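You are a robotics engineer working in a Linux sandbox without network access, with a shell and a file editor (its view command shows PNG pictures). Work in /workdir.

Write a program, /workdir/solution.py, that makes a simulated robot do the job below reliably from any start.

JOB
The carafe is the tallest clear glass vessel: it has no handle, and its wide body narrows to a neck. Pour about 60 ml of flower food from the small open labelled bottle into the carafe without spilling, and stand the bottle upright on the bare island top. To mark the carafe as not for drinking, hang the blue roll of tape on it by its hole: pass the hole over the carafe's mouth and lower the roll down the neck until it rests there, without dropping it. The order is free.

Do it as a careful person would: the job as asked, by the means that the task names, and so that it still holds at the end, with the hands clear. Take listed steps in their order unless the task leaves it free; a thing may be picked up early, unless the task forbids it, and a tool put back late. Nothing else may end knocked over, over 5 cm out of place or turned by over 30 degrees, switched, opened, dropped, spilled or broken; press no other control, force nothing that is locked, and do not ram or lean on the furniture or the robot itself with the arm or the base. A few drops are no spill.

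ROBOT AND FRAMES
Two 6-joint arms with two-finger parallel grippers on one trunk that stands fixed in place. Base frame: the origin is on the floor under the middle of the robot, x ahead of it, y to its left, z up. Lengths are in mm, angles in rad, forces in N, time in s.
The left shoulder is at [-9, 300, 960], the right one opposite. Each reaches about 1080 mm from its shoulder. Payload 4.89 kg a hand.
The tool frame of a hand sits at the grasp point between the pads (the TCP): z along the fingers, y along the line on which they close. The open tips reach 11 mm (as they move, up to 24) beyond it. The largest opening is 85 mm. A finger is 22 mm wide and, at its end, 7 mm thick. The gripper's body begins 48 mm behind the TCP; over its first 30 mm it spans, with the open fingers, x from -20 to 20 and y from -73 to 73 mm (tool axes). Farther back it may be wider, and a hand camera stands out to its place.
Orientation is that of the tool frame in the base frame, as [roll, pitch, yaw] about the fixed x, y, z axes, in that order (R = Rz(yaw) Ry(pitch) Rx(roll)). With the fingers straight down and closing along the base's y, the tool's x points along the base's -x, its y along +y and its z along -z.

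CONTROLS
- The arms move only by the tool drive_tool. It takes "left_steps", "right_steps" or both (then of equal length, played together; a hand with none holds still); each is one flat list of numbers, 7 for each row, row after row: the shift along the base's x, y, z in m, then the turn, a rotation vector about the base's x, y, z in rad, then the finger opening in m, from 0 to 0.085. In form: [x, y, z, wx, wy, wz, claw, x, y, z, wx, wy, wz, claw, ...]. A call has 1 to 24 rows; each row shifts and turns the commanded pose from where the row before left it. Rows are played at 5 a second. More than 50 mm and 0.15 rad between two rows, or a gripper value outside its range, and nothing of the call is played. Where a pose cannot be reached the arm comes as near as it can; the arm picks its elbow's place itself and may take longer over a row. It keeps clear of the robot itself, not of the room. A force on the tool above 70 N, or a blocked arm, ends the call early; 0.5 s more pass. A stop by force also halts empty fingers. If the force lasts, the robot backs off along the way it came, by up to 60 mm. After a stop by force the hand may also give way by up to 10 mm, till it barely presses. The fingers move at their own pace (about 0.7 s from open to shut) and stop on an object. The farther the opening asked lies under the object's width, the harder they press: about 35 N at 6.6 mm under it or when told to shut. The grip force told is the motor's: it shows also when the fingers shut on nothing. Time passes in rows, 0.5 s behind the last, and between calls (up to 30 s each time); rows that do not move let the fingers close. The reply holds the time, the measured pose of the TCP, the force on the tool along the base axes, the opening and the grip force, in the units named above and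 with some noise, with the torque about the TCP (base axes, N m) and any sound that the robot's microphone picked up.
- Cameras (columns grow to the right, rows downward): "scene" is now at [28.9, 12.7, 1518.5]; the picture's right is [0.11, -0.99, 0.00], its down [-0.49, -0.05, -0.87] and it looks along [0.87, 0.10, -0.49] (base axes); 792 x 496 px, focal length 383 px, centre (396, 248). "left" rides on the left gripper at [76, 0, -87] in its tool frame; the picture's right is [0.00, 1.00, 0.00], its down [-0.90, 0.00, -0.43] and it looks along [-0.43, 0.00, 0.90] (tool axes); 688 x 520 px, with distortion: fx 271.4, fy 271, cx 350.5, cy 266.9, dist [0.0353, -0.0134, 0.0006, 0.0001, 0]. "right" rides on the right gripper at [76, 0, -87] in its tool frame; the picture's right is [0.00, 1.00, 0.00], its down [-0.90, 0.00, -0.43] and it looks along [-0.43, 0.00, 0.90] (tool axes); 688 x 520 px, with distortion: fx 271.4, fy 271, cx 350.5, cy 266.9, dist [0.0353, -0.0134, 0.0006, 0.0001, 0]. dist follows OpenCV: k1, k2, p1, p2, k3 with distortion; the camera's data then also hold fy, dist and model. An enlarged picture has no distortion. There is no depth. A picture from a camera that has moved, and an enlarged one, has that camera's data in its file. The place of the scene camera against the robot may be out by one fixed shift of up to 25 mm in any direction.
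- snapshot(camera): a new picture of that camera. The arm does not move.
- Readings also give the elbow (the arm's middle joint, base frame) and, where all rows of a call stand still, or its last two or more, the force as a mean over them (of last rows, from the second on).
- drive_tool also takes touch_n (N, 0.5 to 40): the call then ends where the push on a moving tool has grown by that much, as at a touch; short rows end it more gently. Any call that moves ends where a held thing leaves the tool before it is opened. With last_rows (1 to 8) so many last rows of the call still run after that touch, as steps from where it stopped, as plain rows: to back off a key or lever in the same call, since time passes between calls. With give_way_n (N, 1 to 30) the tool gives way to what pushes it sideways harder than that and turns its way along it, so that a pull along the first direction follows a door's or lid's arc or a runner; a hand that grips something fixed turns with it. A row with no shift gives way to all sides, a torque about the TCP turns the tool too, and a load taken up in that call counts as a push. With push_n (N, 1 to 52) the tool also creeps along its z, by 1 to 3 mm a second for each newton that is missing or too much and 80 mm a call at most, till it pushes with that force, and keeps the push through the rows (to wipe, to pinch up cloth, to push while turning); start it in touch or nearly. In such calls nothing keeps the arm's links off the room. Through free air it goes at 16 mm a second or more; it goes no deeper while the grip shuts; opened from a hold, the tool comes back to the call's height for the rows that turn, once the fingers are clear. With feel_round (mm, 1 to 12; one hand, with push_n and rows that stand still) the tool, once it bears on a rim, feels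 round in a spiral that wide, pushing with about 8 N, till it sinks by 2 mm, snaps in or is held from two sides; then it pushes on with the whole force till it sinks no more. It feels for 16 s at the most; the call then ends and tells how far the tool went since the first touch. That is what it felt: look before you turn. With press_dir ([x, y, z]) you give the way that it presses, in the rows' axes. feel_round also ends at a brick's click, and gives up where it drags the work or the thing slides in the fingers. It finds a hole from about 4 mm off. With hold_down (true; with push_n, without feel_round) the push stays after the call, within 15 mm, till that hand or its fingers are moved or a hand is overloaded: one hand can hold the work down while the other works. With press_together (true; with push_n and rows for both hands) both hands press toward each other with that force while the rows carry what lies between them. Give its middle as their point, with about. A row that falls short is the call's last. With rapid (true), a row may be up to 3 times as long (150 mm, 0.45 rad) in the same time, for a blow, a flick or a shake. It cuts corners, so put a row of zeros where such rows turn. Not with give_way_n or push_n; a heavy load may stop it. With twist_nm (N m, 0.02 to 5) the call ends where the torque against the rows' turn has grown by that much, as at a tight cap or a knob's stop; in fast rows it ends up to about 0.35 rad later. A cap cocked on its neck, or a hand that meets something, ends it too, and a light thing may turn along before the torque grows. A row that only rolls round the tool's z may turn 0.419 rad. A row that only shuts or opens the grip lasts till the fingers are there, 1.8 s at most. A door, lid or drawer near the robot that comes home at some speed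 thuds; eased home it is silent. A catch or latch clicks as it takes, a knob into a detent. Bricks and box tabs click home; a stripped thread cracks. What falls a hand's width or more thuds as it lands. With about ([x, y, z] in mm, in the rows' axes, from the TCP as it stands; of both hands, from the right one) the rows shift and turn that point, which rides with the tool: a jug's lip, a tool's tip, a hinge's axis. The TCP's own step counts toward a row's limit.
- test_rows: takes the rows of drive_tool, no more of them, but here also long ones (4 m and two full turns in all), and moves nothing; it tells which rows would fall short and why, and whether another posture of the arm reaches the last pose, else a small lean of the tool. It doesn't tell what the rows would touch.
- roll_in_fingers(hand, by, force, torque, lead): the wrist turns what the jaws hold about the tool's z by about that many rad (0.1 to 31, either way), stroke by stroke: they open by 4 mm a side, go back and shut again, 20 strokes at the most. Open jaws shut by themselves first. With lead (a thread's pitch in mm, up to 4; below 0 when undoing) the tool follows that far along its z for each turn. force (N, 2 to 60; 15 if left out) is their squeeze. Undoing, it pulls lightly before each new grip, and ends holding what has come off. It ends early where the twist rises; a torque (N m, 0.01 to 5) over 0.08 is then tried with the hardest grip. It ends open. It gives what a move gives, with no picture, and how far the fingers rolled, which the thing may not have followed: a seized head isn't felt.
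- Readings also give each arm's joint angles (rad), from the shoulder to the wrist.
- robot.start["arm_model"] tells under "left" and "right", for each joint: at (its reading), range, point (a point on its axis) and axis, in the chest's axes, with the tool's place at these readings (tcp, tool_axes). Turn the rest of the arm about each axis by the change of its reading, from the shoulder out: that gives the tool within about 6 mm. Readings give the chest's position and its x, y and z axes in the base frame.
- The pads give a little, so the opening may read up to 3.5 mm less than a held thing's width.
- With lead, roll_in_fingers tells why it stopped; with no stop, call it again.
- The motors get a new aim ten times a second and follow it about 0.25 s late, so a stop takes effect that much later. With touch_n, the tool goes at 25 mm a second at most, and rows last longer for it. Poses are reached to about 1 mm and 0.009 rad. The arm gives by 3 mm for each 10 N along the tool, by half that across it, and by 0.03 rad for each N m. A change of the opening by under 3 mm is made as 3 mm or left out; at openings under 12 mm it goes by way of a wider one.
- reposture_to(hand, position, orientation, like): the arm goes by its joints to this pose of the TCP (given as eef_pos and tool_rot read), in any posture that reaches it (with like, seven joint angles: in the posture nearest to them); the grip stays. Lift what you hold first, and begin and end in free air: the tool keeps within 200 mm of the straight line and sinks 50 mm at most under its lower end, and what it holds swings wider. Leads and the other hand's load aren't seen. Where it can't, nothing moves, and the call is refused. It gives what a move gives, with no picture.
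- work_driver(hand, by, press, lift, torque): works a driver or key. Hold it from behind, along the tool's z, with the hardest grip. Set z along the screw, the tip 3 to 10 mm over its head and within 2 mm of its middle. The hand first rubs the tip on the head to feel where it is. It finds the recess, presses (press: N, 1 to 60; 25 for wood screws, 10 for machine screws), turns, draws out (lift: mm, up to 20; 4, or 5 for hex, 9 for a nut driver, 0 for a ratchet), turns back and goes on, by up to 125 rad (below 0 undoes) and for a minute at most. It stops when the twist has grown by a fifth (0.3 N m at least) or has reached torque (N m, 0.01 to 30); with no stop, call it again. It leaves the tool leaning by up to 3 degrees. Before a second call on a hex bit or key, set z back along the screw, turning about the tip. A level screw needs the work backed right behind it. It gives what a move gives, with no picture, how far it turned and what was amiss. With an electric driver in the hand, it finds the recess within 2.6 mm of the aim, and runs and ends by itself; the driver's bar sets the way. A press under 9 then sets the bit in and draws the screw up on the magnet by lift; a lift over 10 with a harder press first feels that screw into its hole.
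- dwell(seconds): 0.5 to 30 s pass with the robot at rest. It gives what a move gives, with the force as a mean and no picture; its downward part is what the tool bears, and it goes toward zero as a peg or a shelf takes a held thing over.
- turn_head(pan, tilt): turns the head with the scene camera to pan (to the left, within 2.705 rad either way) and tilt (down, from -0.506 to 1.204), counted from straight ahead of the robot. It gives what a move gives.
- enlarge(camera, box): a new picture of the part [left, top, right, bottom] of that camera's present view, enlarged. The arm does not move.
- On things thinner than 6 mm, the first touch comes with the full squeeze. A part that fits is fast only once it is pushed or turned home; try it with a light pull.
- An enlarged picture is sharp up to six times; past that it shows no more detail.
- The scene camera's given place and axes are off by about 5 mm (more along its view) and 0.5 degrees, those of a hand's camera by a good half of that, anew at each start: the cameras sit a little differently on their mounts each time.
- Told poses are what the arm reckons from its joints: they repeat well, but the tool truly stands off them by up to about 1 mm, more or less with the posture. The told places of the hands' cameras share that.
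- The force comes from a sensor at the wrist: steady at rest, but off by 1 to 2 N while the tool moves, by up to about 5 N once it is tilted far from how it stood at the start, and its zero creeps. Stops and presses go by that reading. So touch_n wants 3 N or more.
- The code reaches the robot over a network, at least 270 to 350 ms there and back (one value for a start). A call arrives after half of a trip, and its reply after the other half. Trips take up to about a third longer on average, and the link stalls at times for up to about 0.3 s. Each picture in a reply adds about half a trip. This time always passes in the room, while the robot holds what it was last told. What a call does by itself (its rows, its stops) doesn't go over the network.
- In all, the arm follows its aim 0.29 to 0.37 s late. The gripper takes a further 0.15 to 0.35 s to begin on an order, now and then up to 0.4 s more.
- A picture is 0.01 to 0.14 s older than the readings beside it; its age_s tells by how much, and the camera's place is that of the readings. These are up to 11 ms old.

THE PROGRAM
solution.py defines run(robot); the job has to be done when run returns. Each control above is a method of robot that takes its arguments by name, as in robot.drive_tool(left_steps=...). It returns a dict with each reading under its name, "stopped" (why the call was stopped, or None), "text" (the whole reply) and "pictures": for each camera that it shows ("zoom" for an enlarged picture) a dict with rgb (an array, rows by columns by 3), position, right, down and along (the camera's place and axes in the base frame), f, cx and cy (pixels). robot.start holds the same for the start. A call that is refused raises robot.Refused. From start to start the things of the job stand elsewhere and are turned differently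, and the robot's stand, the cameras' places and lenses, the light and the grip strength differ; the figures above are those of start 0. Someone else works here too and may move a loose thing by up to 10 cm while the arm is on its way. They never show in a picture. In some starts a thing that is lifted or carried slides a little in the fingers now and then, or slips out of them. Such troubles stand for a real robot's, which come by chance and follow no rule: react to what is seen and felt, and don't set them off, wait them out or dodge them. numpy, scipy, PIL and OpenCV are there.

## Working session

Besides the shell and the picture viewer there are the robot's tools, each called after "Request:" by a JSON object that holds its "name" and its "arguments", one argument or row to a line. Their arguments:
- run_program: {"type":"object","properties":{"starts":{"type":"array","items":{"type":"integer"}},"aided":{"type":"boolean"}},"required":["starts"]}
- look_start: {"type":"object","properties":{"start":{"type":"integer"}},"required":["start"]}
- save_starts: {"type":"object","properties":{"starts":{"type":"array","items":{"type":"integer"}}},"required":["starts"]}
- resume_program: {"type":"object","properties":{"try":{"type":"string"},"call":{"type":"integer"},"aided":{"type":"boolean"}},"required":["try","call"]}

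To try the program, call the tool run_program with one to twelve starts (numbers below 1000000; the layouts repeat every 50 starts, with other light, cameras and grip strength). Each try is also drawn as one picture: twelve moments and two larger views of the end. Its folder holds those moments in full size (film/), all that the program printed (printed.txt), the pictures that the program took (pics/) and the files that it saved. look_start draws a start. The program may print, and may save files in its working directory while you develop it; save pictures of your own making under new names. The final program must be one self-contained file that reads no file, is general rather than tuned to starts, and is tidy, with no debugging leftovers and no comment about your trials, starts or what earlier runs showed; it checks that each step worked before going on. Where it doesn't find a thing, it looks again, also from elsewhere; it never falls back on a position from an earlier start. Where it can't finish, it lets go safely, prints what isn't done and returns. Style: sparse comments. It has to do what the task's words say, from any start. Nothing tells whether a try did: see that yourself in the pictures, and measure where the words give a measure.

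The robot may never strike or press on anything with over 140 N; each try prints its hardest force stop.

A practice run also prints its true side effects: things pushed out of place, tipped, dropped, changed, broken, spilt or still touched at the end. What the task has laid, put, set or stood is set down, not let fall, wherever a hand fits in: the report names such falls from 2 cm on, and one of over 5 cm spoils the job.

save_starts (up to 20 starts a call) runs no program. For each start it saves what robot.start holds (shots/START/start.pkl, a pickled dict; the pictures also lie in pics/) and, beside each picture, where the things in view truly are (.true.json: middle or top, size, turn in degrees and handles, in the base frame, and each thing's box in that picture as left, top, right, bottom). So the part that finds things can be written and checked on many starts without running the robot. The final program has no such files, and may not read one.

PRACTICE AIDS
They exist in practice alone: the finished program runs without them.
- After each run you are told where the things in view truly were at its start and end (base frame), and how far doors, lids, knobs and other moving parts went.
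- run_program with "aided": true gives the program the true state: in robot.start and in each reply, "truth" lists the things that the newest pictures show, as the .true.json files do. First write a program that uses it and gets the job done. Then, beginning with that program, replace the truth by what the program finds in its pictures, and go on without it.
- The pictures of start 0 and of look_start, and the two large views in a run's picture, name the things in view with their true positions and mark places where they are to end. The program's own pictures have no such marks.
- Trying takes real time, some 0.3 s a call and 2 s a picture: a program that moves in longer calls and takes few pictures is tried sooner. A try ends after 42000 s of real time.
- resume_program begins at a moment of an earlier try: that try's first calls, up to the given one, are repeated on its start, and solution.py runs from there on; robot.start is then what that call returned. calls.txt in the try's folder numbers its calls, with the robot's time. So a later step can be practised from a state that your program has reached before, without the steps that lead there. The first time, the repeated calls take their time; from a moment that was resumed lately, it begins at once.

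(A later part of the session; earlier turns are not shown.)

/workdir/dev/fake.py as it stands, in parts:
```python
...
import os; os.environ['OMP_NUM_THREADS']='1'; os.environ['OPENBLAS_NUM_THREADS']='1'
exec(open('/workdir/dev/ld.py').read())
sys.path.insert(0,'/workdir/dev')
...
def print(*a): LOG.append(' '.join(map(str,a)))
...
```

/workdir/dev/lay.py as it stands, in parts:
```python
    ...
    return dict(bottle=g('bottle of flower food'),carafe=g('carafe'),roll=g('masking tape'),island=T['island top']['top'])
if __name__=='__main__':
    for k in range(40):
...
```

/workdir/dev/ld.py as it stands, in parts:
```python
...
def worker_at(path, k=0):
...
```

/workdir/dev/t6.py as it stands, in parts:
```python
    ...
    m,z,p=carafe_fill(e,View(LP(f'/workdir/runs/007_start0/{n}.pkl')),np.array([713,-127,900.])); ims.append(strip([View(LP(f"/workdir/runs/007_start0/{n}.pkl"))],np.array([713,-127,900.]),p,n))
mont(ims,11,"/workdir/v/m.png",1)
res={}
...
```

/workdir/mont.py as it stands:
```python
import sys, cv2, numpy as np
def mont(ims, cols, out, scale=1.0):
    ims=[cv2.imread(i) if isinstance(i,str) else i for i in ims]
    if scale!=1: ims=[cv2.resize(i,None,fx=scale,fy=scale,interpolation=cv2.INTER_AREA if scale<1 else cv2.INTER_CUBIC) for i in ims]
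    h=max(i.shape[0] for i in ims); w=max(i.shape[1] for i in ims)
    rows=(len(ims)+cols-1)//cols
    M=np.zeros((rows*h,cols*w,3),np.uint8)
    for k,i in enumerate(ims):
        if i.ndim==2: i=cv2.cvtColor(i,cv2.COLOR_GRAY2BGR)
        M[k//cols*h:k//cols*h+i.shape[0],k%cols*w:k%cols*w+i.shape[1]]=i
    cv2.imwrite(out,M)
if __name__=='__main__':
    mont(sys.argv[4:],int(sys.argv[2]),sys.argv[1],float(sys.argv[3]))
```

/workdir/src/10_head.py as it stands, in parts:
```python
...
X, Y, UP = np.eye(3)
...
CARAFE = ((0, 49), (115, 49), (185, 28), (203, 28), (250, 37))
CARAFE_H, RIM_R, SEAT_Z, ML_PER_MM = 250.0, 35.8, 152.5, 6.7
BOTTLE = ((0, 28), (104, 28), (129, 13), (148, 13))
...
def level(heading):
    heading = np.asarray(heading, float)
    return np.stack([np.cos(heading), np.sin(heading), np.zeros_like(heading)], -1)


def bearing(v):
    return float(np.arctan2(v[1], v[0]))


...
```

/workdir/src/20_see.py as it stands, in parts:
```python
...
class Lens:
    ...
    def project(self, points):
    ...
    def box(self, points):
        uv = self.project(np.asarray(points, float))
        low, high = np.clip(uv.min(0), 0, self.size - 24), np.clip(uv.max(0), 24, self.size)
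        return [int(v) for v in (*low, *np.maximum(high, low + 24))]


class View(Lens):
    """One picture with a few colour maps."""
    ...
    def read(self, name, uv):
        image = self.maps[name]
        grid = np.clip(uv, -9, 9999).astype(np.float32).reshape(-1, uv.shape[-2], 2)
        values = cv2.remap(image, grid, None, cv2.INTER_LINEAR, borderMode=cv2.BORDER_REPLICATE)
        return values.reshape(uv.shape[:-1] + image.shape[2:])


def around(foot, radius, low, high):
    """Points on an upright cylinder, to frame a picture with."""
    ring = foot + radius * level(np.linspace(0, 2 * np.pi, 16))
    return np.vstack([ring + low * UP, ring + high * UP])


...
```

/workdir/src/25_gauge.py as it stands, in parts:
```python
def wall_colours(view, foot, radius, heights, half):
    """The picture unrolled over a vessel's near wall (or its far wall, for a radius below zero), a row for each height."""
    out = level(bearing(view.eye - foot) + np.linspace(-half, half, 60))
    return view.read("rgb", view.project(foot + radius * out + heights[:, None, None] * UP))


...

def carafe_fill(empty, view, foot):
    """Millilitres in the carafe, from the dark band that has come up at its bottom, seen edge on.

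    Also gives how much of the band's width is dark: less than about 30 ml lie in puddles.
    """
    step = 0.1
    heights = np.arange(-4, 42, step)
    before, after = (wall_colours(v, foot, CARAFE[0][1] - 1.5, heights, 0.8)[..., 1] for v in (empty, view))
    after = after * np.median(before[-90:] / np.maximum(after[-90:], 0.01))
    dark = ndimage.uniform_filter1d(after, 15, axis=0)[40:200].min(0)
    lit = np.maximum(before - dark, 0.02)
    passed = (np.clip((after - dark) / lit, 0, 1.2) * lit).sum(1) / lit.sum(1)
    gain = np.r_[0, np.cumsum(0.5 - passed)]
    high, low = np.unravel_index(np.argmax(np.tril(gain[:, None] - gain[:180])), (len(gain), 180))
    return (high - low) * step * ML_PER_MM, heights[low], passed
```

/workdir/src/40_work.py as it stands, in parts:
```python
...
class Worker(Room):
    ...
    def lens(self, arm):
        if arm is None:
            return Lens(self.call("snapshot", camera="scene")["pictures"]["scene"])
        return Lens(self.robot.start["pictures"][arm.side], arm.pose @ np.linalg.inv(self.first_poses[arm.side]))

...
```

Request:
{"name": "run_program", "arguments": {
  "starts": [26,27,28,29,30,31,32,33,34,36,11,18],
  "aided": true
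}}

```text
start 26: the program ran to its end; ended at 274 s after 131 calls; force stops 0; side effects: none; picture: runs/025_start26/film.png
truly, at the start (base frame, mm): bottle of flower food middle [812.0, -191.0, 974.0], turned -27.0 degrees; carafe middle [658.0, -83.0, 1025.0], turned 150.0 degrees; island top top [1060.0, 250.0, 900.0], turned -90.0 degrees; masking tape middle [664.0, 239.0, 912.0], turned -163.0 degrees
truly, at the end (base frame, mm): bottle of flower food middle [811.0, -190.0, 974.0], turned -34.0 degrees; carafe middle [658.0, -83.0, 1025.0], turned 150.0 degrees; island top top [1060.0, 250.0, 900.0], turned -90.0 degrees; masking tape middle [658.0, -83.0, 1065.0], turned 167.0 degrees
truly, parts that move: top left island unit drawer slides from 0 (shut) to 475 (open) mm: 0 at the start, 0 to 0 on the way, 0 at the end; second left island unit drawer slides from 0 (shut) to 475 (open) mm: 0 at the start, 0 to 0 on the way, 0 at the end; left vase cupboard door turns from 0 (shut) to 108 (open) degrees: 0 at the start, 0 to 0 on the way, 0 at the end

start 27: the program ran to its end; ended at 261 s after 128 calls; force stops 0; side effects: none; picture: runs/025_start27/film.png
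truly, at the start (base frame, mm): bottle of flower food middle [626.0, -156.0, 974.0], turned 81.0 degrees; carafe middle [639.0, -16.0, 1025.0], turned -156.0 degrees; island top top [1010.0, 200.0, 900.0], turned -90.0 degrees; masking tape middle [704.0, 287.0, 912.0], turned 55.0 degrees
truly, at the end (base frame, mm): bottle of flower food middle [626.0, -157.0, 974.0], turned 75.0 degrees; carafe middle [639.0, -16.0, 1025.0], turned -156.0 degrees; island top top [1010.0, 200.0, 900.0], turned -90.0 degrees; masking tape middle [639.0, -16.0, 1065.0], turned 26.0 degrees
truly, parts that move: kitchen scale tare button slides from 0 (shut) to 2 (open) mm: -0 at the start, -0 to -0 on the way, -0 at the end; top left island unit drawer slides from 0 (shut) to 475 (open) mm: 0 at the start, 0 to 0 on the way, 0 at the end; second left island unit drawer slides from 0 (shut) to 475 (open) mm: 0 at the start, 0 to 0 on the way, 0 at the end

start 28: the program ran to its end; ended at 260 s after 131 calls; force stops 0; side effects: none; picture: runs/025_start28/film.png
truly, at the start (base frame, mm): bottle of flower food middle [757.0, -306.0, 974.0], turned -123.0 degrees; carafe middle [695.0, -64.0, 1025.0], turned 128.0 degrees; island top top [1060.0, 150.0, 900.0], turned -90.0 degrees; masking tape middle [778.0, 126.0, 912.0], turned -112.0 degrees
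truly, at the end (base frame, mm): bottle of flower food middle [757.0, -305.0, 974.0], turned -118.0 degrees; carafe middle [695.0, -64.0, 1025.0], turned 128.0 degrees; island top top [1060.0, 150.0, 900.0], turned -90.0 degrees; masking tape middle [695.0, -64.0, 1066.0], turned -143.0 degrees
truly, parts that move: kitchen scale tare button slides from 0 (shut) to 2 (open) mm: -0 at the start, -0 to -0 on the way, -0 at the end; top left island unit drawer slides from 0 (shut) to 475 (open) mm: 0 at the start, 0 to 0 on the way, 0 at the end; second left island unit drawer slides from 0 (shut) to 475 (open) mm: 0 at the start, 0 to 0 on the way, 0 at the end

start 29: the program ran to its end; ended at 259 s after 123 calls; force stops 0; side effects: none; picture: runs/025_start29/film.png
truly, at the start (base frame, mm): bottle of flower food middle [711.0, -29.0, 974.0], turned 139.0 degrees; carafe middle [803.0, 86.0, 1025.0], turned 9.0 degrees; island top top [1010.0, 200.0, 900.0], turned -90.0 degrees; masking tape middle [608.0, 236.0, 912.0], turned 178.0 degrees
truly, at the end (base frame, mm): bottle of flower food middle [712.0, -30.0, 974.0], turned 137.0 degrees; carafe middle [803.0, 86.0, 1025.0], turned 9.0 degrees; island top top [1010.0, 200.0, 900.0], turned -90.0 degrees; masking tape middle [803.0, 86.0, 1065.0], turned 162.0 degrees
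truly, parts that move: top left island unit drawer slides from 0 (shut) to 475 (open) mm: 0 at the start, 0 to 0 on the way, 0 at the end; kitchen scale tare button slides from 0 (shut) to 2 (open) mm: -0 at the start, -0 to -0 on the way, -0 at the end; second left island unit drawer slides from 0 (shut) to 475 (open) mm: 0 at the start, 0 to 0 on the way, 0 at the end

start 30: the program ran to its end; ended at 275 s after 141 calls; force stops 0; side effects: none; picture: runs/025_start30/film.png
truly, at the start (base frame, mm): bottle of flower food middle [787.0, -305.0, 974.0], turned 135.0 degrees; carafe middle [723.0, 1.0, 1025.0], turned -161.0 degrees; island top top [1060.0, 200.0, 900.0], turned -90.0 degrees; masking tape middle [686.0, 269.0, 912.0], turned -70.0 degrees
truly, at the end (base frame, mm): bottle of flower food middle [787.0, -308.0, 974.0], turned 141.0 degrees; carafe middle [723.0, 1.0, 1025.0], turned -161.0 degrees; island top top [1060.0, 200.0, 900.0], turned -90.0 degrees; masking tape middle [723.0, 1.0, 1065.0], turned -92.0 degrees
truly, parts that move: kitchen scale tare button slides from 0 (shut) to 2 (open) mm: -0 at the start, -0 to -0 on the way, -0 at the end; top left island unit drawer slides from 0 (shut) to 475 (open) mm: 0 at the start, 0 to 0 on the way, 0 at the end; second left island unit drawer slides from 0 (shut) to 475 (open) mm: 0 at the start, 0 to 0 on the way, 0 at the end; left vase cupboard door turns from 0 (shut) to 108 (open) degrees: 0 at the start, 0 to 0 on the way, 0 at the end

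start 31: the program ran to its end; ended at 238 s after 122 calls; force stops 0; side effects: none; picture: runs/025_start31/film.png
truly, at the start (base frame, mm): bottle of flower food middle [753.0, -330.0, 974.0], turned -99.0 degrees; carafe middle [708.0, 50.0, 1025.0], turned -180.0 degrees; island top top [1060.0, 200.0, 900.0], turned -90.0 degrees; masking tape middle [682.0, 183.0, 912.0], turned -179.0 degrees
truly, at the end (base frame, mm): bottle of flower food middle [752.0, -331.0, 974.0], turned -106.0 degrees; carafe middle [708.0, 50.0, 1025.0], turned -180.0 degrees; island top top [1060.0, 200.0, 900.0], turned -90.0 degrees; masking tape middle [708.0, 50.0, 1065.0], turned 144.0 degrees
truly, parts that move: top left island unit drawer slides from 0 (shut) to 475 (open) mm: 0 at the start, 0 to 0 on the way, 0 at the end; kitchen scale tare button slides from 0 (shut) to 2 (open) mm: -0 at the start, -0 to -0 on the way, -0 at the end; second left island unit drawer slides from 0 (shut) to 475 (open) mm: 0 at the start, 0 to 0 on the way, 0 at the end

start 32: the program ran to its end; ended at 270 s after 130 calls; force stops 0; side effects: none; picture: runs/025_start32/film.png
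truly, at the start (base frame, mm): bottle of flower food middle [756.0, -226.0, 974.0], turned -97.0 degrees; carafe middle [717.0, -44.0, 1025.0], turned -61.0 degrees; island top top [1010.0, 200.0, 900.0], turned -90.0 degrees; masking tape middle [664.0, 148.0, 912.0], turned 162.0 degrees
truly, at the end (base frame, mm): bottle of flower food middle [757.0, -228.0, 974.0], turned -98.0 degrees; carafe middle [717.0, -44.0, 1025.0], turned -61.0 degrees; island top top [1010.0, 200.0, 900.0], turned -90.0 degrees; masking tape middle [717.0, -44.0, 1065.0], turned 130.0 degrees
truly, parts that move: top left island unit drawer slides from 0 (shut) to 475 (open) mm: 0 at the start, 0 to 0 on the way, 0 at the end; kitchen scale tare button slides from 0 (shut) to 2 (open) mm: -0 at the start, -0 to -0 on the way, -0 at the end; second left island unit drawer slides from 0 (shut) to 475 (open) mm: 0 at the start, 0 to 0 on the way, 0 at the end; left vase cupboard door turns from 0 (shut) to 108 (open) degrees: 0 at the start, 0 to 0 on the way, 0 at the end

start 33: the program ran to its end; ended at 257 s after 126 calls; force stops 0; side effects: none; picture: runs/025_start33/film.png
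truly, at the start (base frame, mm): bottle of flower food middle [709.0, -292.0, 974.0], turned -54.0 degrees; carafe middle [655.0, -51.0, 1025.0], turned 127.0 degrees; island top top [1060.0, 200.0, 900.0], turned -90.0 degrees; masking tape middle [781.0, 165.0, 912.0], turned 69.0 degrees
truly, at the end (base frame, mm): bottle of flower food middle [708.0, -291.0, 974.0], turned -50.0 degrees; carafe middle [655.0, -51.0, 1025.0], turned 127.0 degrees; island top top [1060.0, 200.0, 900.0], turned -90.0 degrees; masking tape middle [655.0, -51.0, 1066.0], turned 37.0 degrees
truly, parts that move: top left island unit drawer slides from 0 (shut) to 475 (open) mm: 0 at the start, 0 to 0 on the way, 0 at the end; kitchen scale tare button slides from 0 (shut) to 2 (open) mm: -0 at the start, -0 to -0 on the way, -0 at the end; second left island unit drawer slides from 0 (shut) to 475 (open) mm: 0 at the start, 0 to 0 on the way, 0 at the end; left vase cupboard door turns from 0 (shut) to 108 (open) degrees: 0 at the start, 0 to 0 on the way, 0 at the end

start 34: the program ran to its end; ended at 255 s after 124 calls; force stops 0; side effects: none; picture: runs/025_start34/film.png
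truly, at the start (base frame, mm): bottle of flower food middle [589.0, -294.0, 974.0], turned 144.0 degrees; carafe middle [603.0, 85.0, 1025.0], turned 18.0 degrees; island top top [1010.0, 200.0, 900.0], turned -90.0 degrees; masking tape middle [727.0, 248.0, 912.0], turned -39.0 degrees
truly, at the end (base frame, mm): bottle of flower food middle [607.0, -296.0, 974.0], turned 146.0 degrees; carafe middle [603.0, 85.0, 1025.0], turned 18.0 degrees; island top top [1010.0, 200.0, 900.0], turned -90.0 degrees; masking tape middle [603.0, 85.0, 1065.0], turned -91.0 degrees
truly, parts that move: kitchen scale tare button slides from 0 (shut) to 2 (open) mm: -0 at the start, -0 to -0 on the way, -0 at the end; top left island unit drawer slides from 0 (shut) to 475 (open) mm: 0 at the start, 0 to 0 on the way, 0 at the end; second left island unit drawer slides from 0 (shut) to 475 (open) mm: 0 at the start, 0 to 0 on the way, 0 at the end

start 36: the program ran to its end; ended at 254 s after 125 calls; force stops 0; side effects: none; picture: runs/025_start36/film.png
truly, at the start (base frame, mm): bottle of flower food middle [667.0, -160.0, 974.0], turned 77.0 degrees; carafe middle [778.0, -205.0, 1025.0], turned 170.0 degrees; island top top [1060.0, 150.0, 900.0], turned -90.0 degrees; masking tape middle [764.0, 61.0, 912.0], turned 13.0 degrees
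truly, at the end (base frame, mm): bottle of flower food middle [668.0, -123.0, 974.0], turned 113.0 degrees; carafe middle [778.0, -205.0, 1025.0], turned 170.0 degrees; island top top [1060.0, 150.0, 900.0], turned -90.0 degrees; masking tape middle [778.0, -205.0, 1065.0], turned -46.0 degrees
truly, parts that move: top left island unit drawer slides from 0 (shut) to 475 (open) mm: 0 at the start, 0 to 0 on the way, 0 at the end; left vase cupboard door turns from 0 (shut) to 108 (open) degrees: 0 at the start, 0 to 0 on the way, 0 at the end

start 11: the program ran to its end; ended at 269 s after 128 calls; force stops 0; side effects: none; picture: runs/025_start11/film.png
truly, at the start (base frame, mm): bottle of flower food middle [648.0, -290.0, 974.0], turned -62.0 degrees; carafe middle [718.0, -76.0, 1025.0], turned 110.0 degrees; island top top [1010.0, 200.0, 900.0], turned -90.0 degrees; masking tape middle [619.0, 203.0, 912.0], turned -72.0 degrees
truly, at the end (base frame, mm): bottle of flower food middle [649.0, -293.0, 974.0], turned -61.0 degrees; carafe middle [718.0, -76.0, 1025.0], turned 110.0 degrees; island top top [1010.0, 200.0, 900.0], turned -90.0 degrees; masking tape middle [718.0, -76.0, 1065.0], turned -105.0 degrees
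truly, parts that move: top left island unit drawer slides from 0 (shut) to 475 (open) mm: 0 at the start, 0 to 0 on the way, 0 at the end; kitchen scale tare button slides from 0 (shut) to 2 (open) mm: -0 at the start, -0 to -0 on the way, -0 at the end; second left island unit drawer slides from 0 (shut) to 475 (open) mm: 0 at the start, 0 to 0 on the way, 0 at the end; left vase cupboard door turns from 0 (shut) to 108 (open) degrees: 0 at the start, 0 to 0 on the way, 0 at the end

start 18: the program ran to its end; ended at 259 s after 130 calls; force stops 0; side effects: none; picture: runs/025_start18/film.png
truly, at the start (base frame, mm): bottle of flower food middle [682.0, -129.0, 974.0], turned -62.0 degrees; carafe middle [675.0, 170.0, 1025.0], turned -118.0 degrees; island top top [1060.0, 250.0, 900.0], turned -90.0 degrees; masking tape middle [803.0, 368.0, 912.0], turned -16.0 degrees
truly, at the end (base frame, mm): bottle of flower food middle [682.0, -128.0, 974.0], turned -57.0 degrees; carafe middle [675.0, 170.0, 1025.0], turned -118.0 degrees; island top top [1060.0, 250.0, 900.0], turned -90.0 degrees; masking tape middle [675.0, 170.0, 1065.0], turned -23.0 degrees
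truly, parts that move: kitchen scale tare button slides from 0 (shut) to 2 (open) mm: -0 at the start, -0 to -0 on the way, -0 at the end; top left island unit drawer slides from 0 (shut) to 475 (open) mm: 0 at the start, 0 to 0 on the way, 0 at the end; second left island unit drawer slides from 0 (shut) to 475 (open) mm: 0 at the start, 0 to 0 on the way, 0 at the end
```

```bash
cd /workdir; python3 dev/sum.py 025 | sed 's/ w .* seen/ seen/' | cut -c1-220; grep -h "early band\|PULSE" runs/025_start{26,27,28,30}/log.txt | cut -c1-100
```

```text
025_start11 off 3 sank [152] slide [0.4 0.8 3.7] seen 0.63 [(94.8, 25), (97.3, 48), (98.6, 64)] [125, 134, 64] ['Done.']
025_start18 off 4 sank [153] slide [0.4 0.4 0.9] seen 0.65 [(94.7, 28), (97.2, 52), (98.2, 64)] [126, 104, 64] ['Done.']
025_start26 off 4 sank [153] slide [0.6 0.6 1.7] seen 0.67 [(89.9, 45), (91.7, 62)] [166, 109, 62] ['Done.']
025_start27 off 3 sank [153] slide [0.7 0.5 1.6] seen 0.69 [(94.9, 21), (97.4, 46), (99.1, 60)] [124, 147, 60] ['Done.']
025_start28 off 4 sank [251, 154] slide [0.5 0.7 1.5] seen 0.65 [(92.6, 28), (95.1, 54), (95.8, 66)] [144, 77, 66] ['Done.']
025_start29 off 4 sank [153] slide [0.5 0.4 1.4] seen 0.63 [(94.4, 30), (96.9, 60)] [128, 76, 60] ['Done.']
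025_start30 off 8 sank [250, 153] slide [0.4 0.8 1.9] seen 0.68 [(92.3, 16), (94.8, 47), (96.3, 66)] [146, 80, 66] ['Done.']
025_start31 off 4 sank [154] slide [0.7 0.7 1.1] seen 0.68 [(91.7, 34), (94.2, 58)] [151, 94, 58] ['Done.']
025_start32 off 4 sank [152] slide [0.2 0.6 1.6] seen 0.66 [(91.4, 27), (93.9, 54), (94.6, 62)] [154, 89, 62] ['Done.']
025_start33 off 4 sank [153] slide [1.2 0.2 2.8] seen 0.65 [(90.2, 45), (92.0, 56)] [164, 105, 56] ['Done.']
025_start34 off 4 sank [153] slide [0.5 0.9 1. ] seen 0.68 [(93.7, 40), (96.1, 63)] [134, 80, 63] ['Done.']
025_start36 off 4 sank [153] slide [0.6 0.9 1.3] seen 0.68 [(94.8, 31), (97.3, 62)] [124, 78, 62] ['Done.']
   early band (np.float64(39.53), np.float64(8.400000000000011))
PULSE 165.94363913882395 89.94780716013835 44.89
   early band (np.float64(60.97), np.float64(7.60000000000001))
PULSE 165.94363913882395 91.72545421896189 61.64000000000001
   early band (np.float64(20.77), np.float64(7.60000000000001))
PULSE 124.05957153640902 94.87534452512836 20.77
   early band (np.float64(45.56000000000001), np.float64(8.50000000000001))
PULSE 124.05957153640902 97.37534452512836 45.56000000000001
   early band (np.float64(60.300000000000004), np.float64(8.50000000000001))
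PULSE 124.05957153640902 99.07416805454012 60.300000000000004
   early band (np.float64(28.14), np.float64(9.100000000000012))
PULSE 143.64904322866633 92.57070079662749 28.14
   early band (np.float64(53.6), np.float64(9.100000000000012))
PULSE 143.64904322866633 95.07070079662749 53.6
   early band (np.float64(65.66000000000001), np.float64(9.100000000000012))
PULSE 143.64904322866633 95.82364197309808 66.33
   early band (np.float64(16.080000000000002), np.float64(8.900000000000011))
PULSE 146.1594709179031 92.27535636259964 16.080000000000002
   early band (np.float64(46.9), np.float64(8.800000000000011))
PULSE 146.1594709179031 94.77535636259964 46.9
   early band (np.float64(65.66000000000001), np.float64(8.900000000000011))
PULSE 146.1594709179031 96.31653283318788 65.66000000000001
```

```bash
cd /workdir && cat > dev/t7.py <<'E'
exec(open('/workdir/dev/ld.py').read())
import re
def bands(d):
    L=open(d+'/log.txt').read().split('\n'); out=[]; last=None; pics=[]
    for l in L:
        m=re.match(r'\s+\[(\d+)\] picture enlarge (\w+)',l)
        if m: pics.append(int(m[1]))
        if l.startswith('PULSE'): out.append((pics[-1],float(l.split()[2]),float(l.split()[3])))
    return out,pics
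if __name__=='__main__':
    ims=[]
    for d in sorted(glob.glob('/workdir/runs/025_*')):
        B,pics=bands(d)
        for i,t,ml in (B[0],B[-1]):
            pic,state,things,loads=pickle.load(open(f'{d}/p{i:03d}.pkl','rb')); v=View(pic); foot=things['carafe']
            h=np.arange(-4,30,.15); im=cv2.resize((np.clip(wall_colours(v,foot,47.5,h,1.1)*1.3,0,1)[::-1,:,::-1]*255).astype(np.uint8),(240,len(h)))
            cv2.putText(im,f"{d.split('start')[1]} {ml:.0f}",(2,16),0,.6,(0,255,255),2); ims.append(im)
    mont(ims,6,'/workdir/v/m.png',1)
E
python3 dev/t7.py
```

```text
(no output)
```

View /workdir/v/m.png

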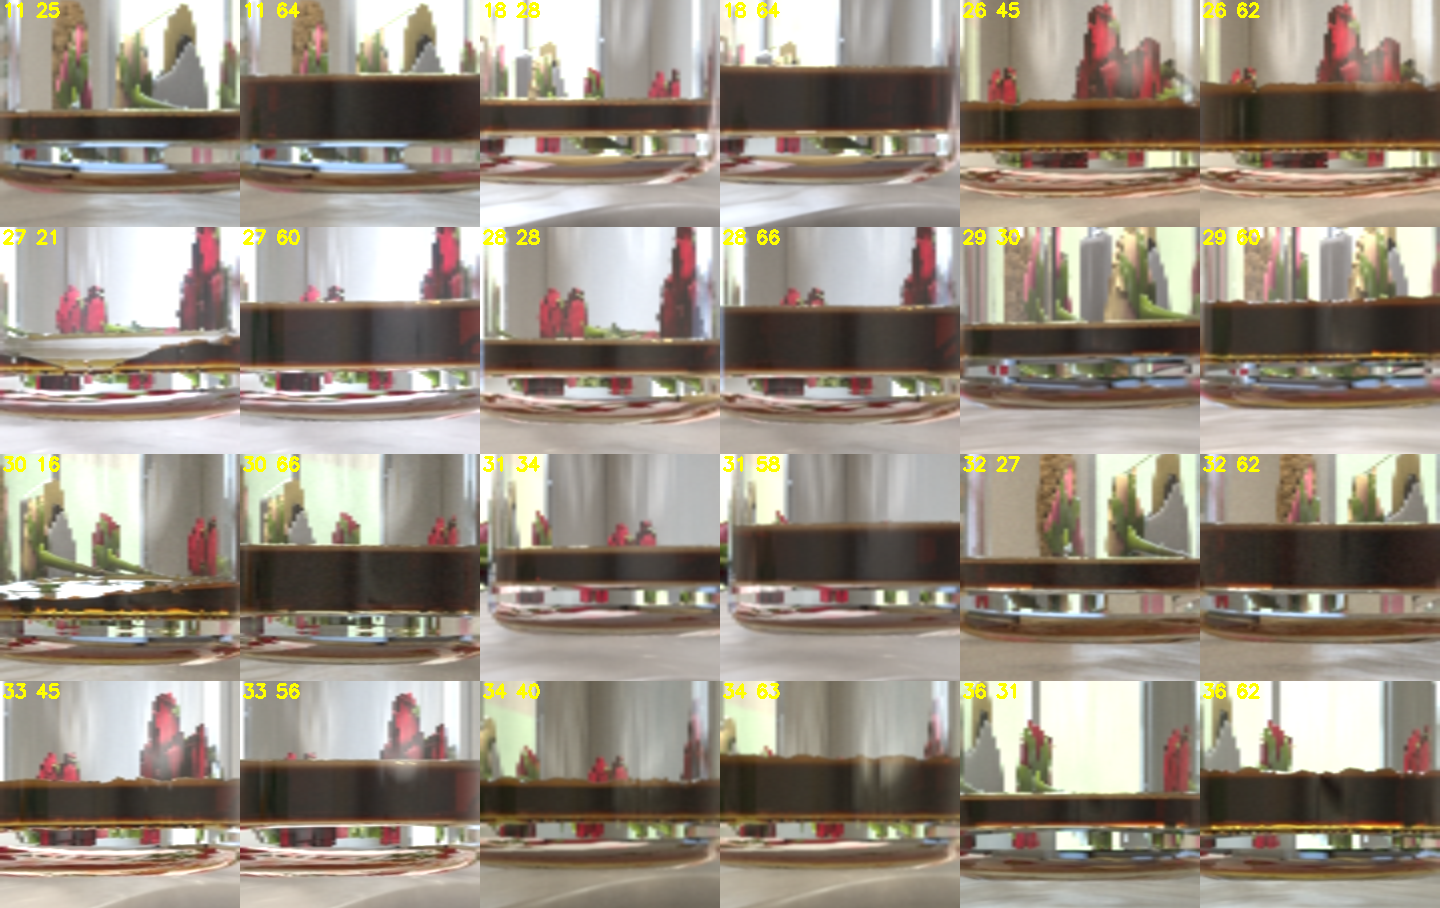

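```bash
cd /workdir && grep -n -A12 "in hand bottle" runs/025_start34/log.txt | sed -n '/\[9[0-9]\]/,$p' | grep "picture\|PULSE\|early" | head -14; sed -n 96,112p runs/025_start34/calls.txt; cat > /tmp/a.py <<'E'
exec(open('/workdir/dev/t7.py').read().split("if __name__")[0])
d='/workdir/runs/025_start34'; B,p=bands(d); print(B)
pic,state,things,loads=pickle.load(open(f'{d}/p{B[0][0]:03d}.pkl','rb'))
w=worker_at(f'{d}/p{B[0][0]:03d}.pkl',34); print(w.lens(w.left).box(around(things['carafe'],55,-8,45)),things['carafe'])
E
python3 /tmp/a.py
```

```text
103-  [91] picture enlarge right t 177.9
107-  [93] picture enlarge left t 183.0
110-  [95] picture enlarge left t 188.2
111-  [96] picture enlarge right t 188.2
113-  [97] picture enlarge left t 188.2
117-  [100] picture enlarge left t 200.4
118-   early band (np.float64(39.53), np.float64(7.60000000000001))
119-  [102] picture enlarge left t 204.0
120-PULSE 134.39833073945135 93.65901991300572 39.53
121-  [103] picture enlarge right t 204.0
123-  [104] picture enlarge left t 204.0
127-  [107] picture enlarge left t 215.9
128-   early band (np.float64(62.980000000000004), np.float64(7.60000000000001))
129-  [109] picture enlarge left t 219.4
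96 189.2 s enlarge
97 189.8 s enlarge
98 195.5 s drive_tool
99 200.4 s dwell
100 200.8 s enlarge
101 204.0 s dwell
102 204.3 s enlarge
103 204.9 s enlarge
104 205.4 s enlarge
105 211.1 s drive_tool
106 215.9 s dwell
107 216.3 s enlarge
108 219.4 s dwell
109 219.8 s enlarge
110 224.6 s drive_tool
111 228.9 s drive_tool
112 233.2 s drive_tool
[(102, 93.65901991300572, 39.53), (109, 96.06725520712337, 62.980000000000004)]
[319, 120, 399, 255] [603.   85.  900.3]
```

```bash
cd /workdir && cat > /tmp/a.py <<'E'
exec(open('/workdir/dev/t7.py').read().split("if __name__")[0])
ims=[]
for k in (26,34,36,29,33,31):
    d=f'/workdir/runs/025_start{k}'; B,pics=bands(d)
    for i in (B[0][0]-2,B[0][0],B[-1][0]-2,B[-1][0]):
        pic,state,things,loads=pickle.load(open(f'{d}/p{i:03d}.pkl','rb')); v=View(pic); foot=things['carafe']
        h=np.arange(4,22,.12); out=level(bearing(v.eye-foot)+np.linspace(-1.1,1.1,380))
        im=(np.clip(v.read('rgb',v.project(foot+47.5*out+h[:,None,None]*UP))*1.5,0,1)[::-1,:,::-1]*255).astype(np.uint8).copy()
        cv2.putText(im,f"{k} {i}",(2,16),0,.6,(0,255,255),2); ims.append(im)
mont(ims,4,'/workdir/v/m.png',1)
E
python3 /tmp/a.py
```

```text
(no output)
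```

View /workdir/v/m.png

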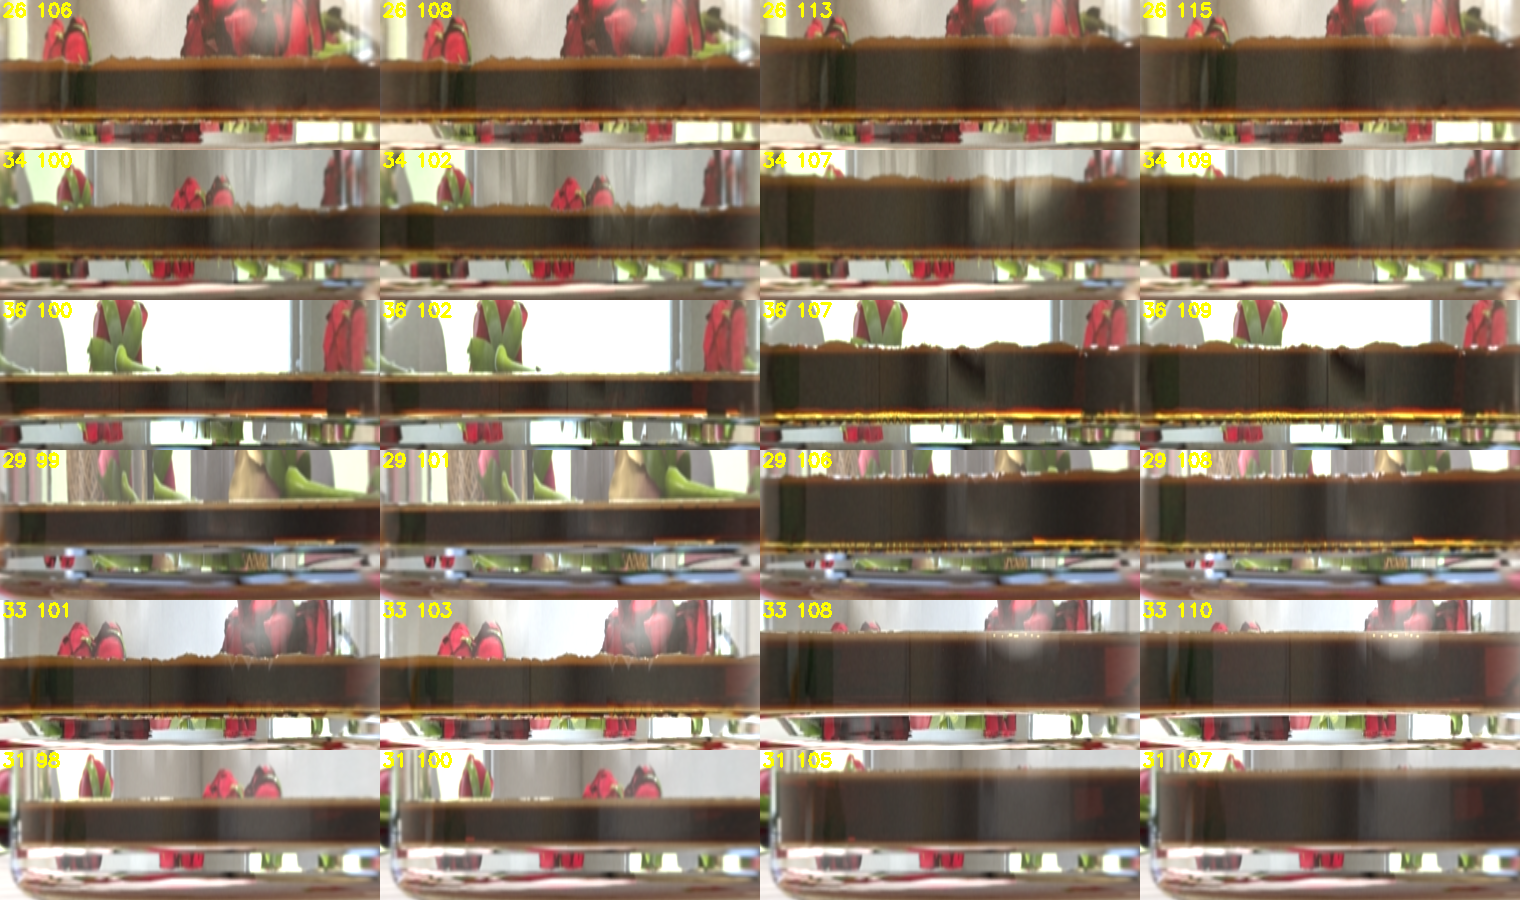

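```bash
cd /workdir && cat > /tmp/a.py <<'E'
exec(open('/workdir/dev/t7.py').read().split("if __name__")[0])
ims=[]
for d in sorted(glob.glob('/workdir/runs/025_*')):
    B,pics=bands(d)
    for i,t,ml in (B[0],B[-1]):
        pic,state,things,loads=pickle.load(open(f'{d}/p{i:03d}.pkl','rb')); v=View(pic); foot=things['carafe']
        h=np.arange(0,24,.1); c=wall_colours(v,foot,47.5,h,.8)
        g=np.full((len(h),240,3),255,np.uint8)
        for z in range(0,24,2): cv2.line(g,(0,239-z*10),(240,239-z*10),(225,225,225)); cv2.putText(g,str(z),(222,239-z*10),0,.3,(0,0,0),1)
        for ch,col in ((0,(0,0,255)),(1,(0,160,0)),(2,(255,0,0))):
            cv2.polylines(g,[np.c_[np.median(c[...,ch],1)*330,np.arange(len(h))[::-1]].astype(np.int32)],False,col,1)
        cv2.putText(g,f"{d.split('start')[1]} {ml:.0f}",(2,16),0,.6,(0,0,0),2); ims.append(g)
mont(ims,6,'/workdir/v/m.png',1)
E
python3 /tmp/a.py
```

```text
(no output)
```

View /workdir/v/m.png

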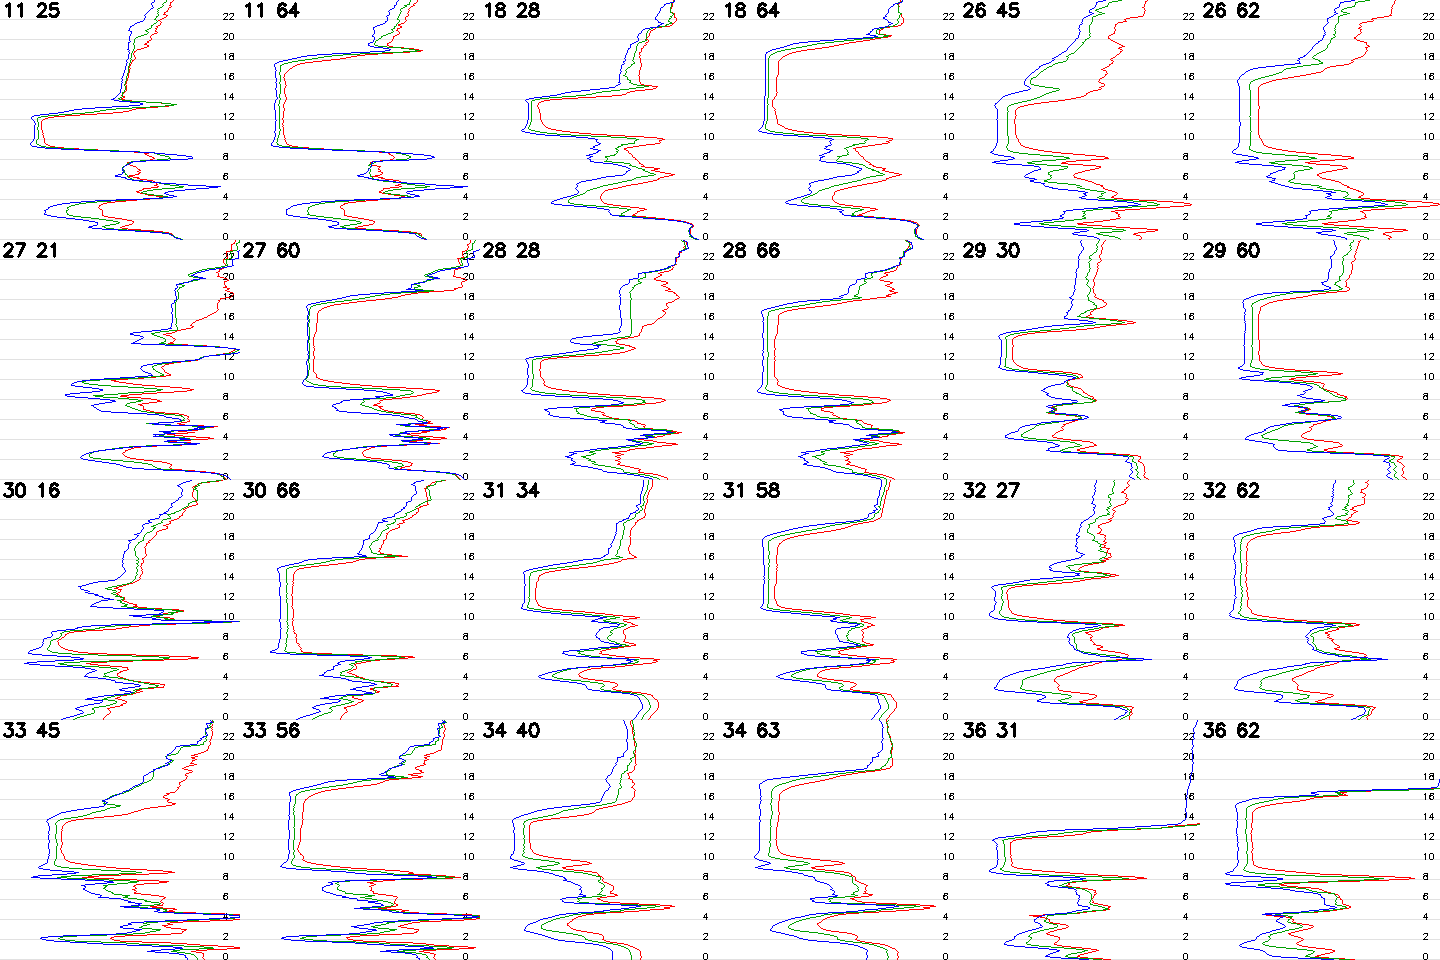

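```bash
cd /workdir && cat > /tmp/a.py <<'E'
exec(open('/workdir/dev/t7.py').read().split("if __name__")[0])
def core(v,foot,share):
    h=np.arange(-2,32,.1); red=np.median(wall_colours(v,foot,47.5,h,.8)[...,0],1)
    sm=ndimage.uniform_filter1d(red,20); i=90+np.argmin(sm[90:170]); dark=sm[i]; light=np.median(np.r_[red[:70],red[-90:]])
    runs,_=ndimage.label(red<dark+share*(light-dark))
    return (runs==runs[i]).sum()*.1 if runs[i] else 0,dark,light,h[np.argmax(runs==runs[i])]
ref={28:67,30:66,31:57,32:65,33:59,26:57,34:54,29:52,36:46,1:60.6}
for d in sorted(glob.glob('/workdir/runs/025_*'))+['/workdir/runs/020_start1']:
    B,pics=bands(d); k=int(d.split('start')[1]); s=f'{k:2d} ref {ref.get(k,0):4.0f} '
    for i,t,ml in B:
        pic,state,things,loads=pickle.load(open(f'{d}/p{i:03d}.pkl','rb')); v=View(pic); foot=things['carafe']
        s+=f'| {t:.1f} old {ml:2.0f} '+' '.join(f'{core(v,foot,sh)[0]*6.7:2.0f}' for sh in (.1,.2,.35,.5))+' d%.2f l%.2f z%.1f '%core(v,foot,.2)[1:]
    print(s)
    e=[p for p in pics if p<B[0][0]][-4 if k!=1 else -3]
    pic,state,things,loads=pickle.load(open(f'{d}/p{e:03d}.pkl','rb')); print('       empty',np.round(core(View(pic),things['carafe'],.2),2))
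E
python3 /tmp/a.py
```

```text
11 ref    0 | 94.8 old 25 20 21 24 25 d0.13 l0.53 z9.2 | 97.3 old 48 40 42 44 46 d0.12 l0.50 z9.2 | 98.6 old 64 55 58 60 62 d0.13 l0.54 z9.2 
       empty [ 3.   0.3  0.5 10.9]
18 ref    0 | 94.7 old 28 19 22 25 26 d0.18 l0.59 z10.8 | 97.2 old 52 40 43 46 48 d0.17 l0.58 z10.9 | 98.2 old 64 50 54 56 60 d0.16 l0.55 z10.9 
       empty [ 2.2  0.3  0.5 12.3]
26 ref   57 | 89.9 old 45 29 32 35 39 d0.17 l0.56 z8.9 | 91.7 old 62 45 49 52 58 d0.18 l0.59 z8.9 
       empty [ 2.3  0.3  0.6 11.1]
27 ref    0 | 94.9 old 21  7  7 14 17 d0.44 l0.69 z6.7 | 97.4 old 46 37 40 43 45 d0.22 l0.66 z9.7 | 99.1 old 60 50 53 57 59 d0.22 l0.67 z9.7 
       empty [ 1.7  0.5  0.7 12.2]
28 ref   67 | 92.6 old 28 21 23 25 27 d0.18 l0.61 z8.9 | 95.1 old 54 42 44 46 50 d0.18 l0.60 z8.9 | 95.8 old 66 52 55 58 62 d0.17 l0.56 z8.9 
       empty [ 2.5  0.3  0.6 11.4]
29 ref   52 | 94.4 old 30 23 25 27 29 d0.16 l0.56 z11.0 | 96.9 old 60 44 47 50 54 d0.18 l0.61 z11.1 
       empty [ 2.   0.4  0.6 12.4]
30 ref   66 | 92.3 old 16 15 15 17 20 d0.19 l0.68 z6.7 | 94.8 old 47 43 44 46 49 d0.18 l0.73 z6.5 | 96.3 old 66 58 60 62 65 d0.16 l0.64 z6.6 
       empty [4.6 0.4 0.7 9.3]
31 ref   57 | 91.7 old 34 24 27 29 31 d0.17 l0.52 z11.0 | 94.2 old 58 46 50 52 55 d0.17 l0.51 z11.0 
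       empty [ 1.9  0.4  0.5 12.3]
32 ref   65 | 91.4 old 27 20 22 24 26 d0.15 l0.52 z10.2 | 93.9 old 54 42 46 49 54 d0.15 l0.56 z10.2 | 94.6 old 62 54 56 59 62 d0.14 l0.52 z10.3 
       empty [ 3.3  0.3  0.5 12.1]
33 ref   59 | 90.2 old 45 29 31 35 38 d0.19 l0.64 z9.5 | 92.0 old 56 47 50 54 56 d0.18 l0.61 z9.4 
       empty [ 2.   0.3  0.6 11.3]
34 ref   54 | 93.7 old 40 23 25 27 30 d0.15 l0.44 z10.3 | 96.1 old 63 44 48 52 55 d0.17 l0.49 z10.3 
       empty [ 1.8  0.3  0.5 12. ]
36 ref   46 | 94.8 old 31 21 23 27 31 d0.15 l0.77 z8.8 | 97.3 old 62 44 47 52 57 d0.16 l0.80 z8.8 
       empty [ 8.   0.4  0.8 -0.1]
 1 ref   61 | 91.9 old 35 28 30 32 35 d0.16 l0.59 z10.7 | 94.4 old 58 48 50 54 56 d0.15 l0.55 z10.7 
       empty [ 4.3  0.3  0.5 12.5]
```

```bash
cd /workdir && cat > dev/ed.py <<'E'
def sub(f,a,b,n=1):
    s=open(f).read(); assert s.count(a)>=1,(f,a); open(f,'w').write(s.replace(a,b) if n==0 else s.replace(a,b,n))
def between(f,a,b,new):
    s=open(f).read(); i=s.index(a); j=s.index(b,i) if b else len(s); open(f,'w').write(s[:i]+new+s[j:])
E
python3 - <<'E'
exec(open('/workdir/dev/ed.py').read())
between('src/25_gauge.py','def carafe_fill',None,'''def carafe_fill(view, foot):
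    """Millilitres in the carafe, from the dark band of liquid seen edge on. None if what is behind it is as dark.

    Less than about 25 ml lie in puddles, and read as nothing.
    """
    step = 0.1
    heights = np.arange(-6, 34, step)
    red = np.median(wall_colours(view, foot, CARAFE[0][1] - 1.5, heights, 0.8)[..., 0], axis=1)
    smooth = ndimage.uniform_filter1d(red, 20)
    core = int(np.argmin(smooth + (heights < 2) + (heights > 20)))
    dark, light = smooth[core], np.percentile(red, 75)
    if dark > 0.42 * light:
        return 0.0
    runs, _ = ndimage.label(red < dark + 0.2 * (light - dark))
    depth = step * np.sum(runs == runs[core]) + BAND_RIMS
    return float(depth * ML_PER_MM) if runs[core] and depth < 18 else None


''')
sub('src/10_head.py','CARAFE_H, RIM_R, SEAT_Z, ML_PER_MM = 250.0, 35.8, 152.5, 6.7','CARAFE_H, RIM_R, SEAT_Z, ML_PER_MM, BAND_RIMS = 250.0, 35.8, 152.5, 6.7, 1.1')
E
cat > dev/t8.py <<'E'
exec(open('/workdir/dev/t7.py').read().split("if __name__")[0])
ref={28:67,30:66,31:57,32:65,33:59,26:57,34:54,29:52,36:46,1:60.6}
for d in sorted(glob.glob('/workdir/runs/025_*'))+['/workdir/runs/020_start1']:
    B,pics=bands(d); k=int(d.split('start')[1]); s=f'{k:2d} ref {ref.get(k,0):4.0f} '
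    e=[p for p in pics if p<B[0][0]][-4 if k!=1 else -3]
    for i,t,ml in [(e,0,0)]+B:
        pic,state,things,loads=pickle.load(open(f'{d}/p{i:03d}.pkl','rb')); v=View(pic); foot=things['carafe']
        s+=f'| {t:.1f} '+' '.join('None' if x is None else f'{x:2.0f}' for x in (carafe_fill(v,foot+o) for o in ([0,0,0],[3,4,4],[-3,-4,-4])))
    print(s)
s=''
for d in sorted(glob.glob('/workdir/runs/02[12]_*')):
    B,pics=bands(d)
    for i in pics:
        pic,state,things,loads=pickle.load(open(f'{d}/p{i:03d}.pkl','rb'))
        if abs(pic['position'][2]-912)<8 and loads[1][0]=='bottle' and pic['f']>1200: s+=f" {carafe_fill(View(pic),things['carafe'])}"
print('dry',s)
E
python3 dev/t8.py
```

```text
11 ref    0 | 0.0  0  0  0| 94.8 29 29 29| 97.3 50 50 50| 98.6 65 66 64
18 ref    0 | 0.0  0  0  0| 94.7 29 30 29| 97.2 50 52 51| 98.2 61 62 62
26 ref   57 | 0.0  0  0  0| 89.9 40 38 40| 91.7 56 55 56
27 ref    0 | 0.0  0  0  0| 94.9  0  0  0| 97.4 47 47 47| 99.1 60 60 61
28 ref   67 | 0.0  0  0  0| 92.6 30 30 30| 95.1 52 51 52| 95.8 62 62 63
29 ref   52 | 0.0  0  0  0| 94.4 33 33 33| 96.9 55 55 54
30 ref   66 | 0.0  0  0  0| 92.3 23 22 23| 94.8 52 52 52| 96.3 66 67 66
31 ref   57 | 0.0  0  0  0| 91.7 34 34 34| 94.2 57 56 58
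32 ref   65 | 0.0  0  0  0| 91.4 29 29 29| 93.9 53 53 52| 94.6 63 64 62
33 ref   59 | 0.0  0  0  0| 90.2 39 38 40| 92.0 58 57 58
34 ref   54 | 0.0  0  0  0| 93.7 33 33 34| 96.1 56 55 56
36 ref   46 | 0.0  0  0  0| 94.8 31 31 31| 97.3 54 54 54
 1 ref   61 | 0.0  0  0  0| 91.9 38 38 38| 94.4 59 59 59
dry  0.0 0.0 0.0 0.0 0.0 0.0 0.0 0.0 0.0 0.0 0.0 30.150000000000002 38.190000000000005 0.0 0.0 0.0 0.0 0.0 0.0 0.0 0.0
```

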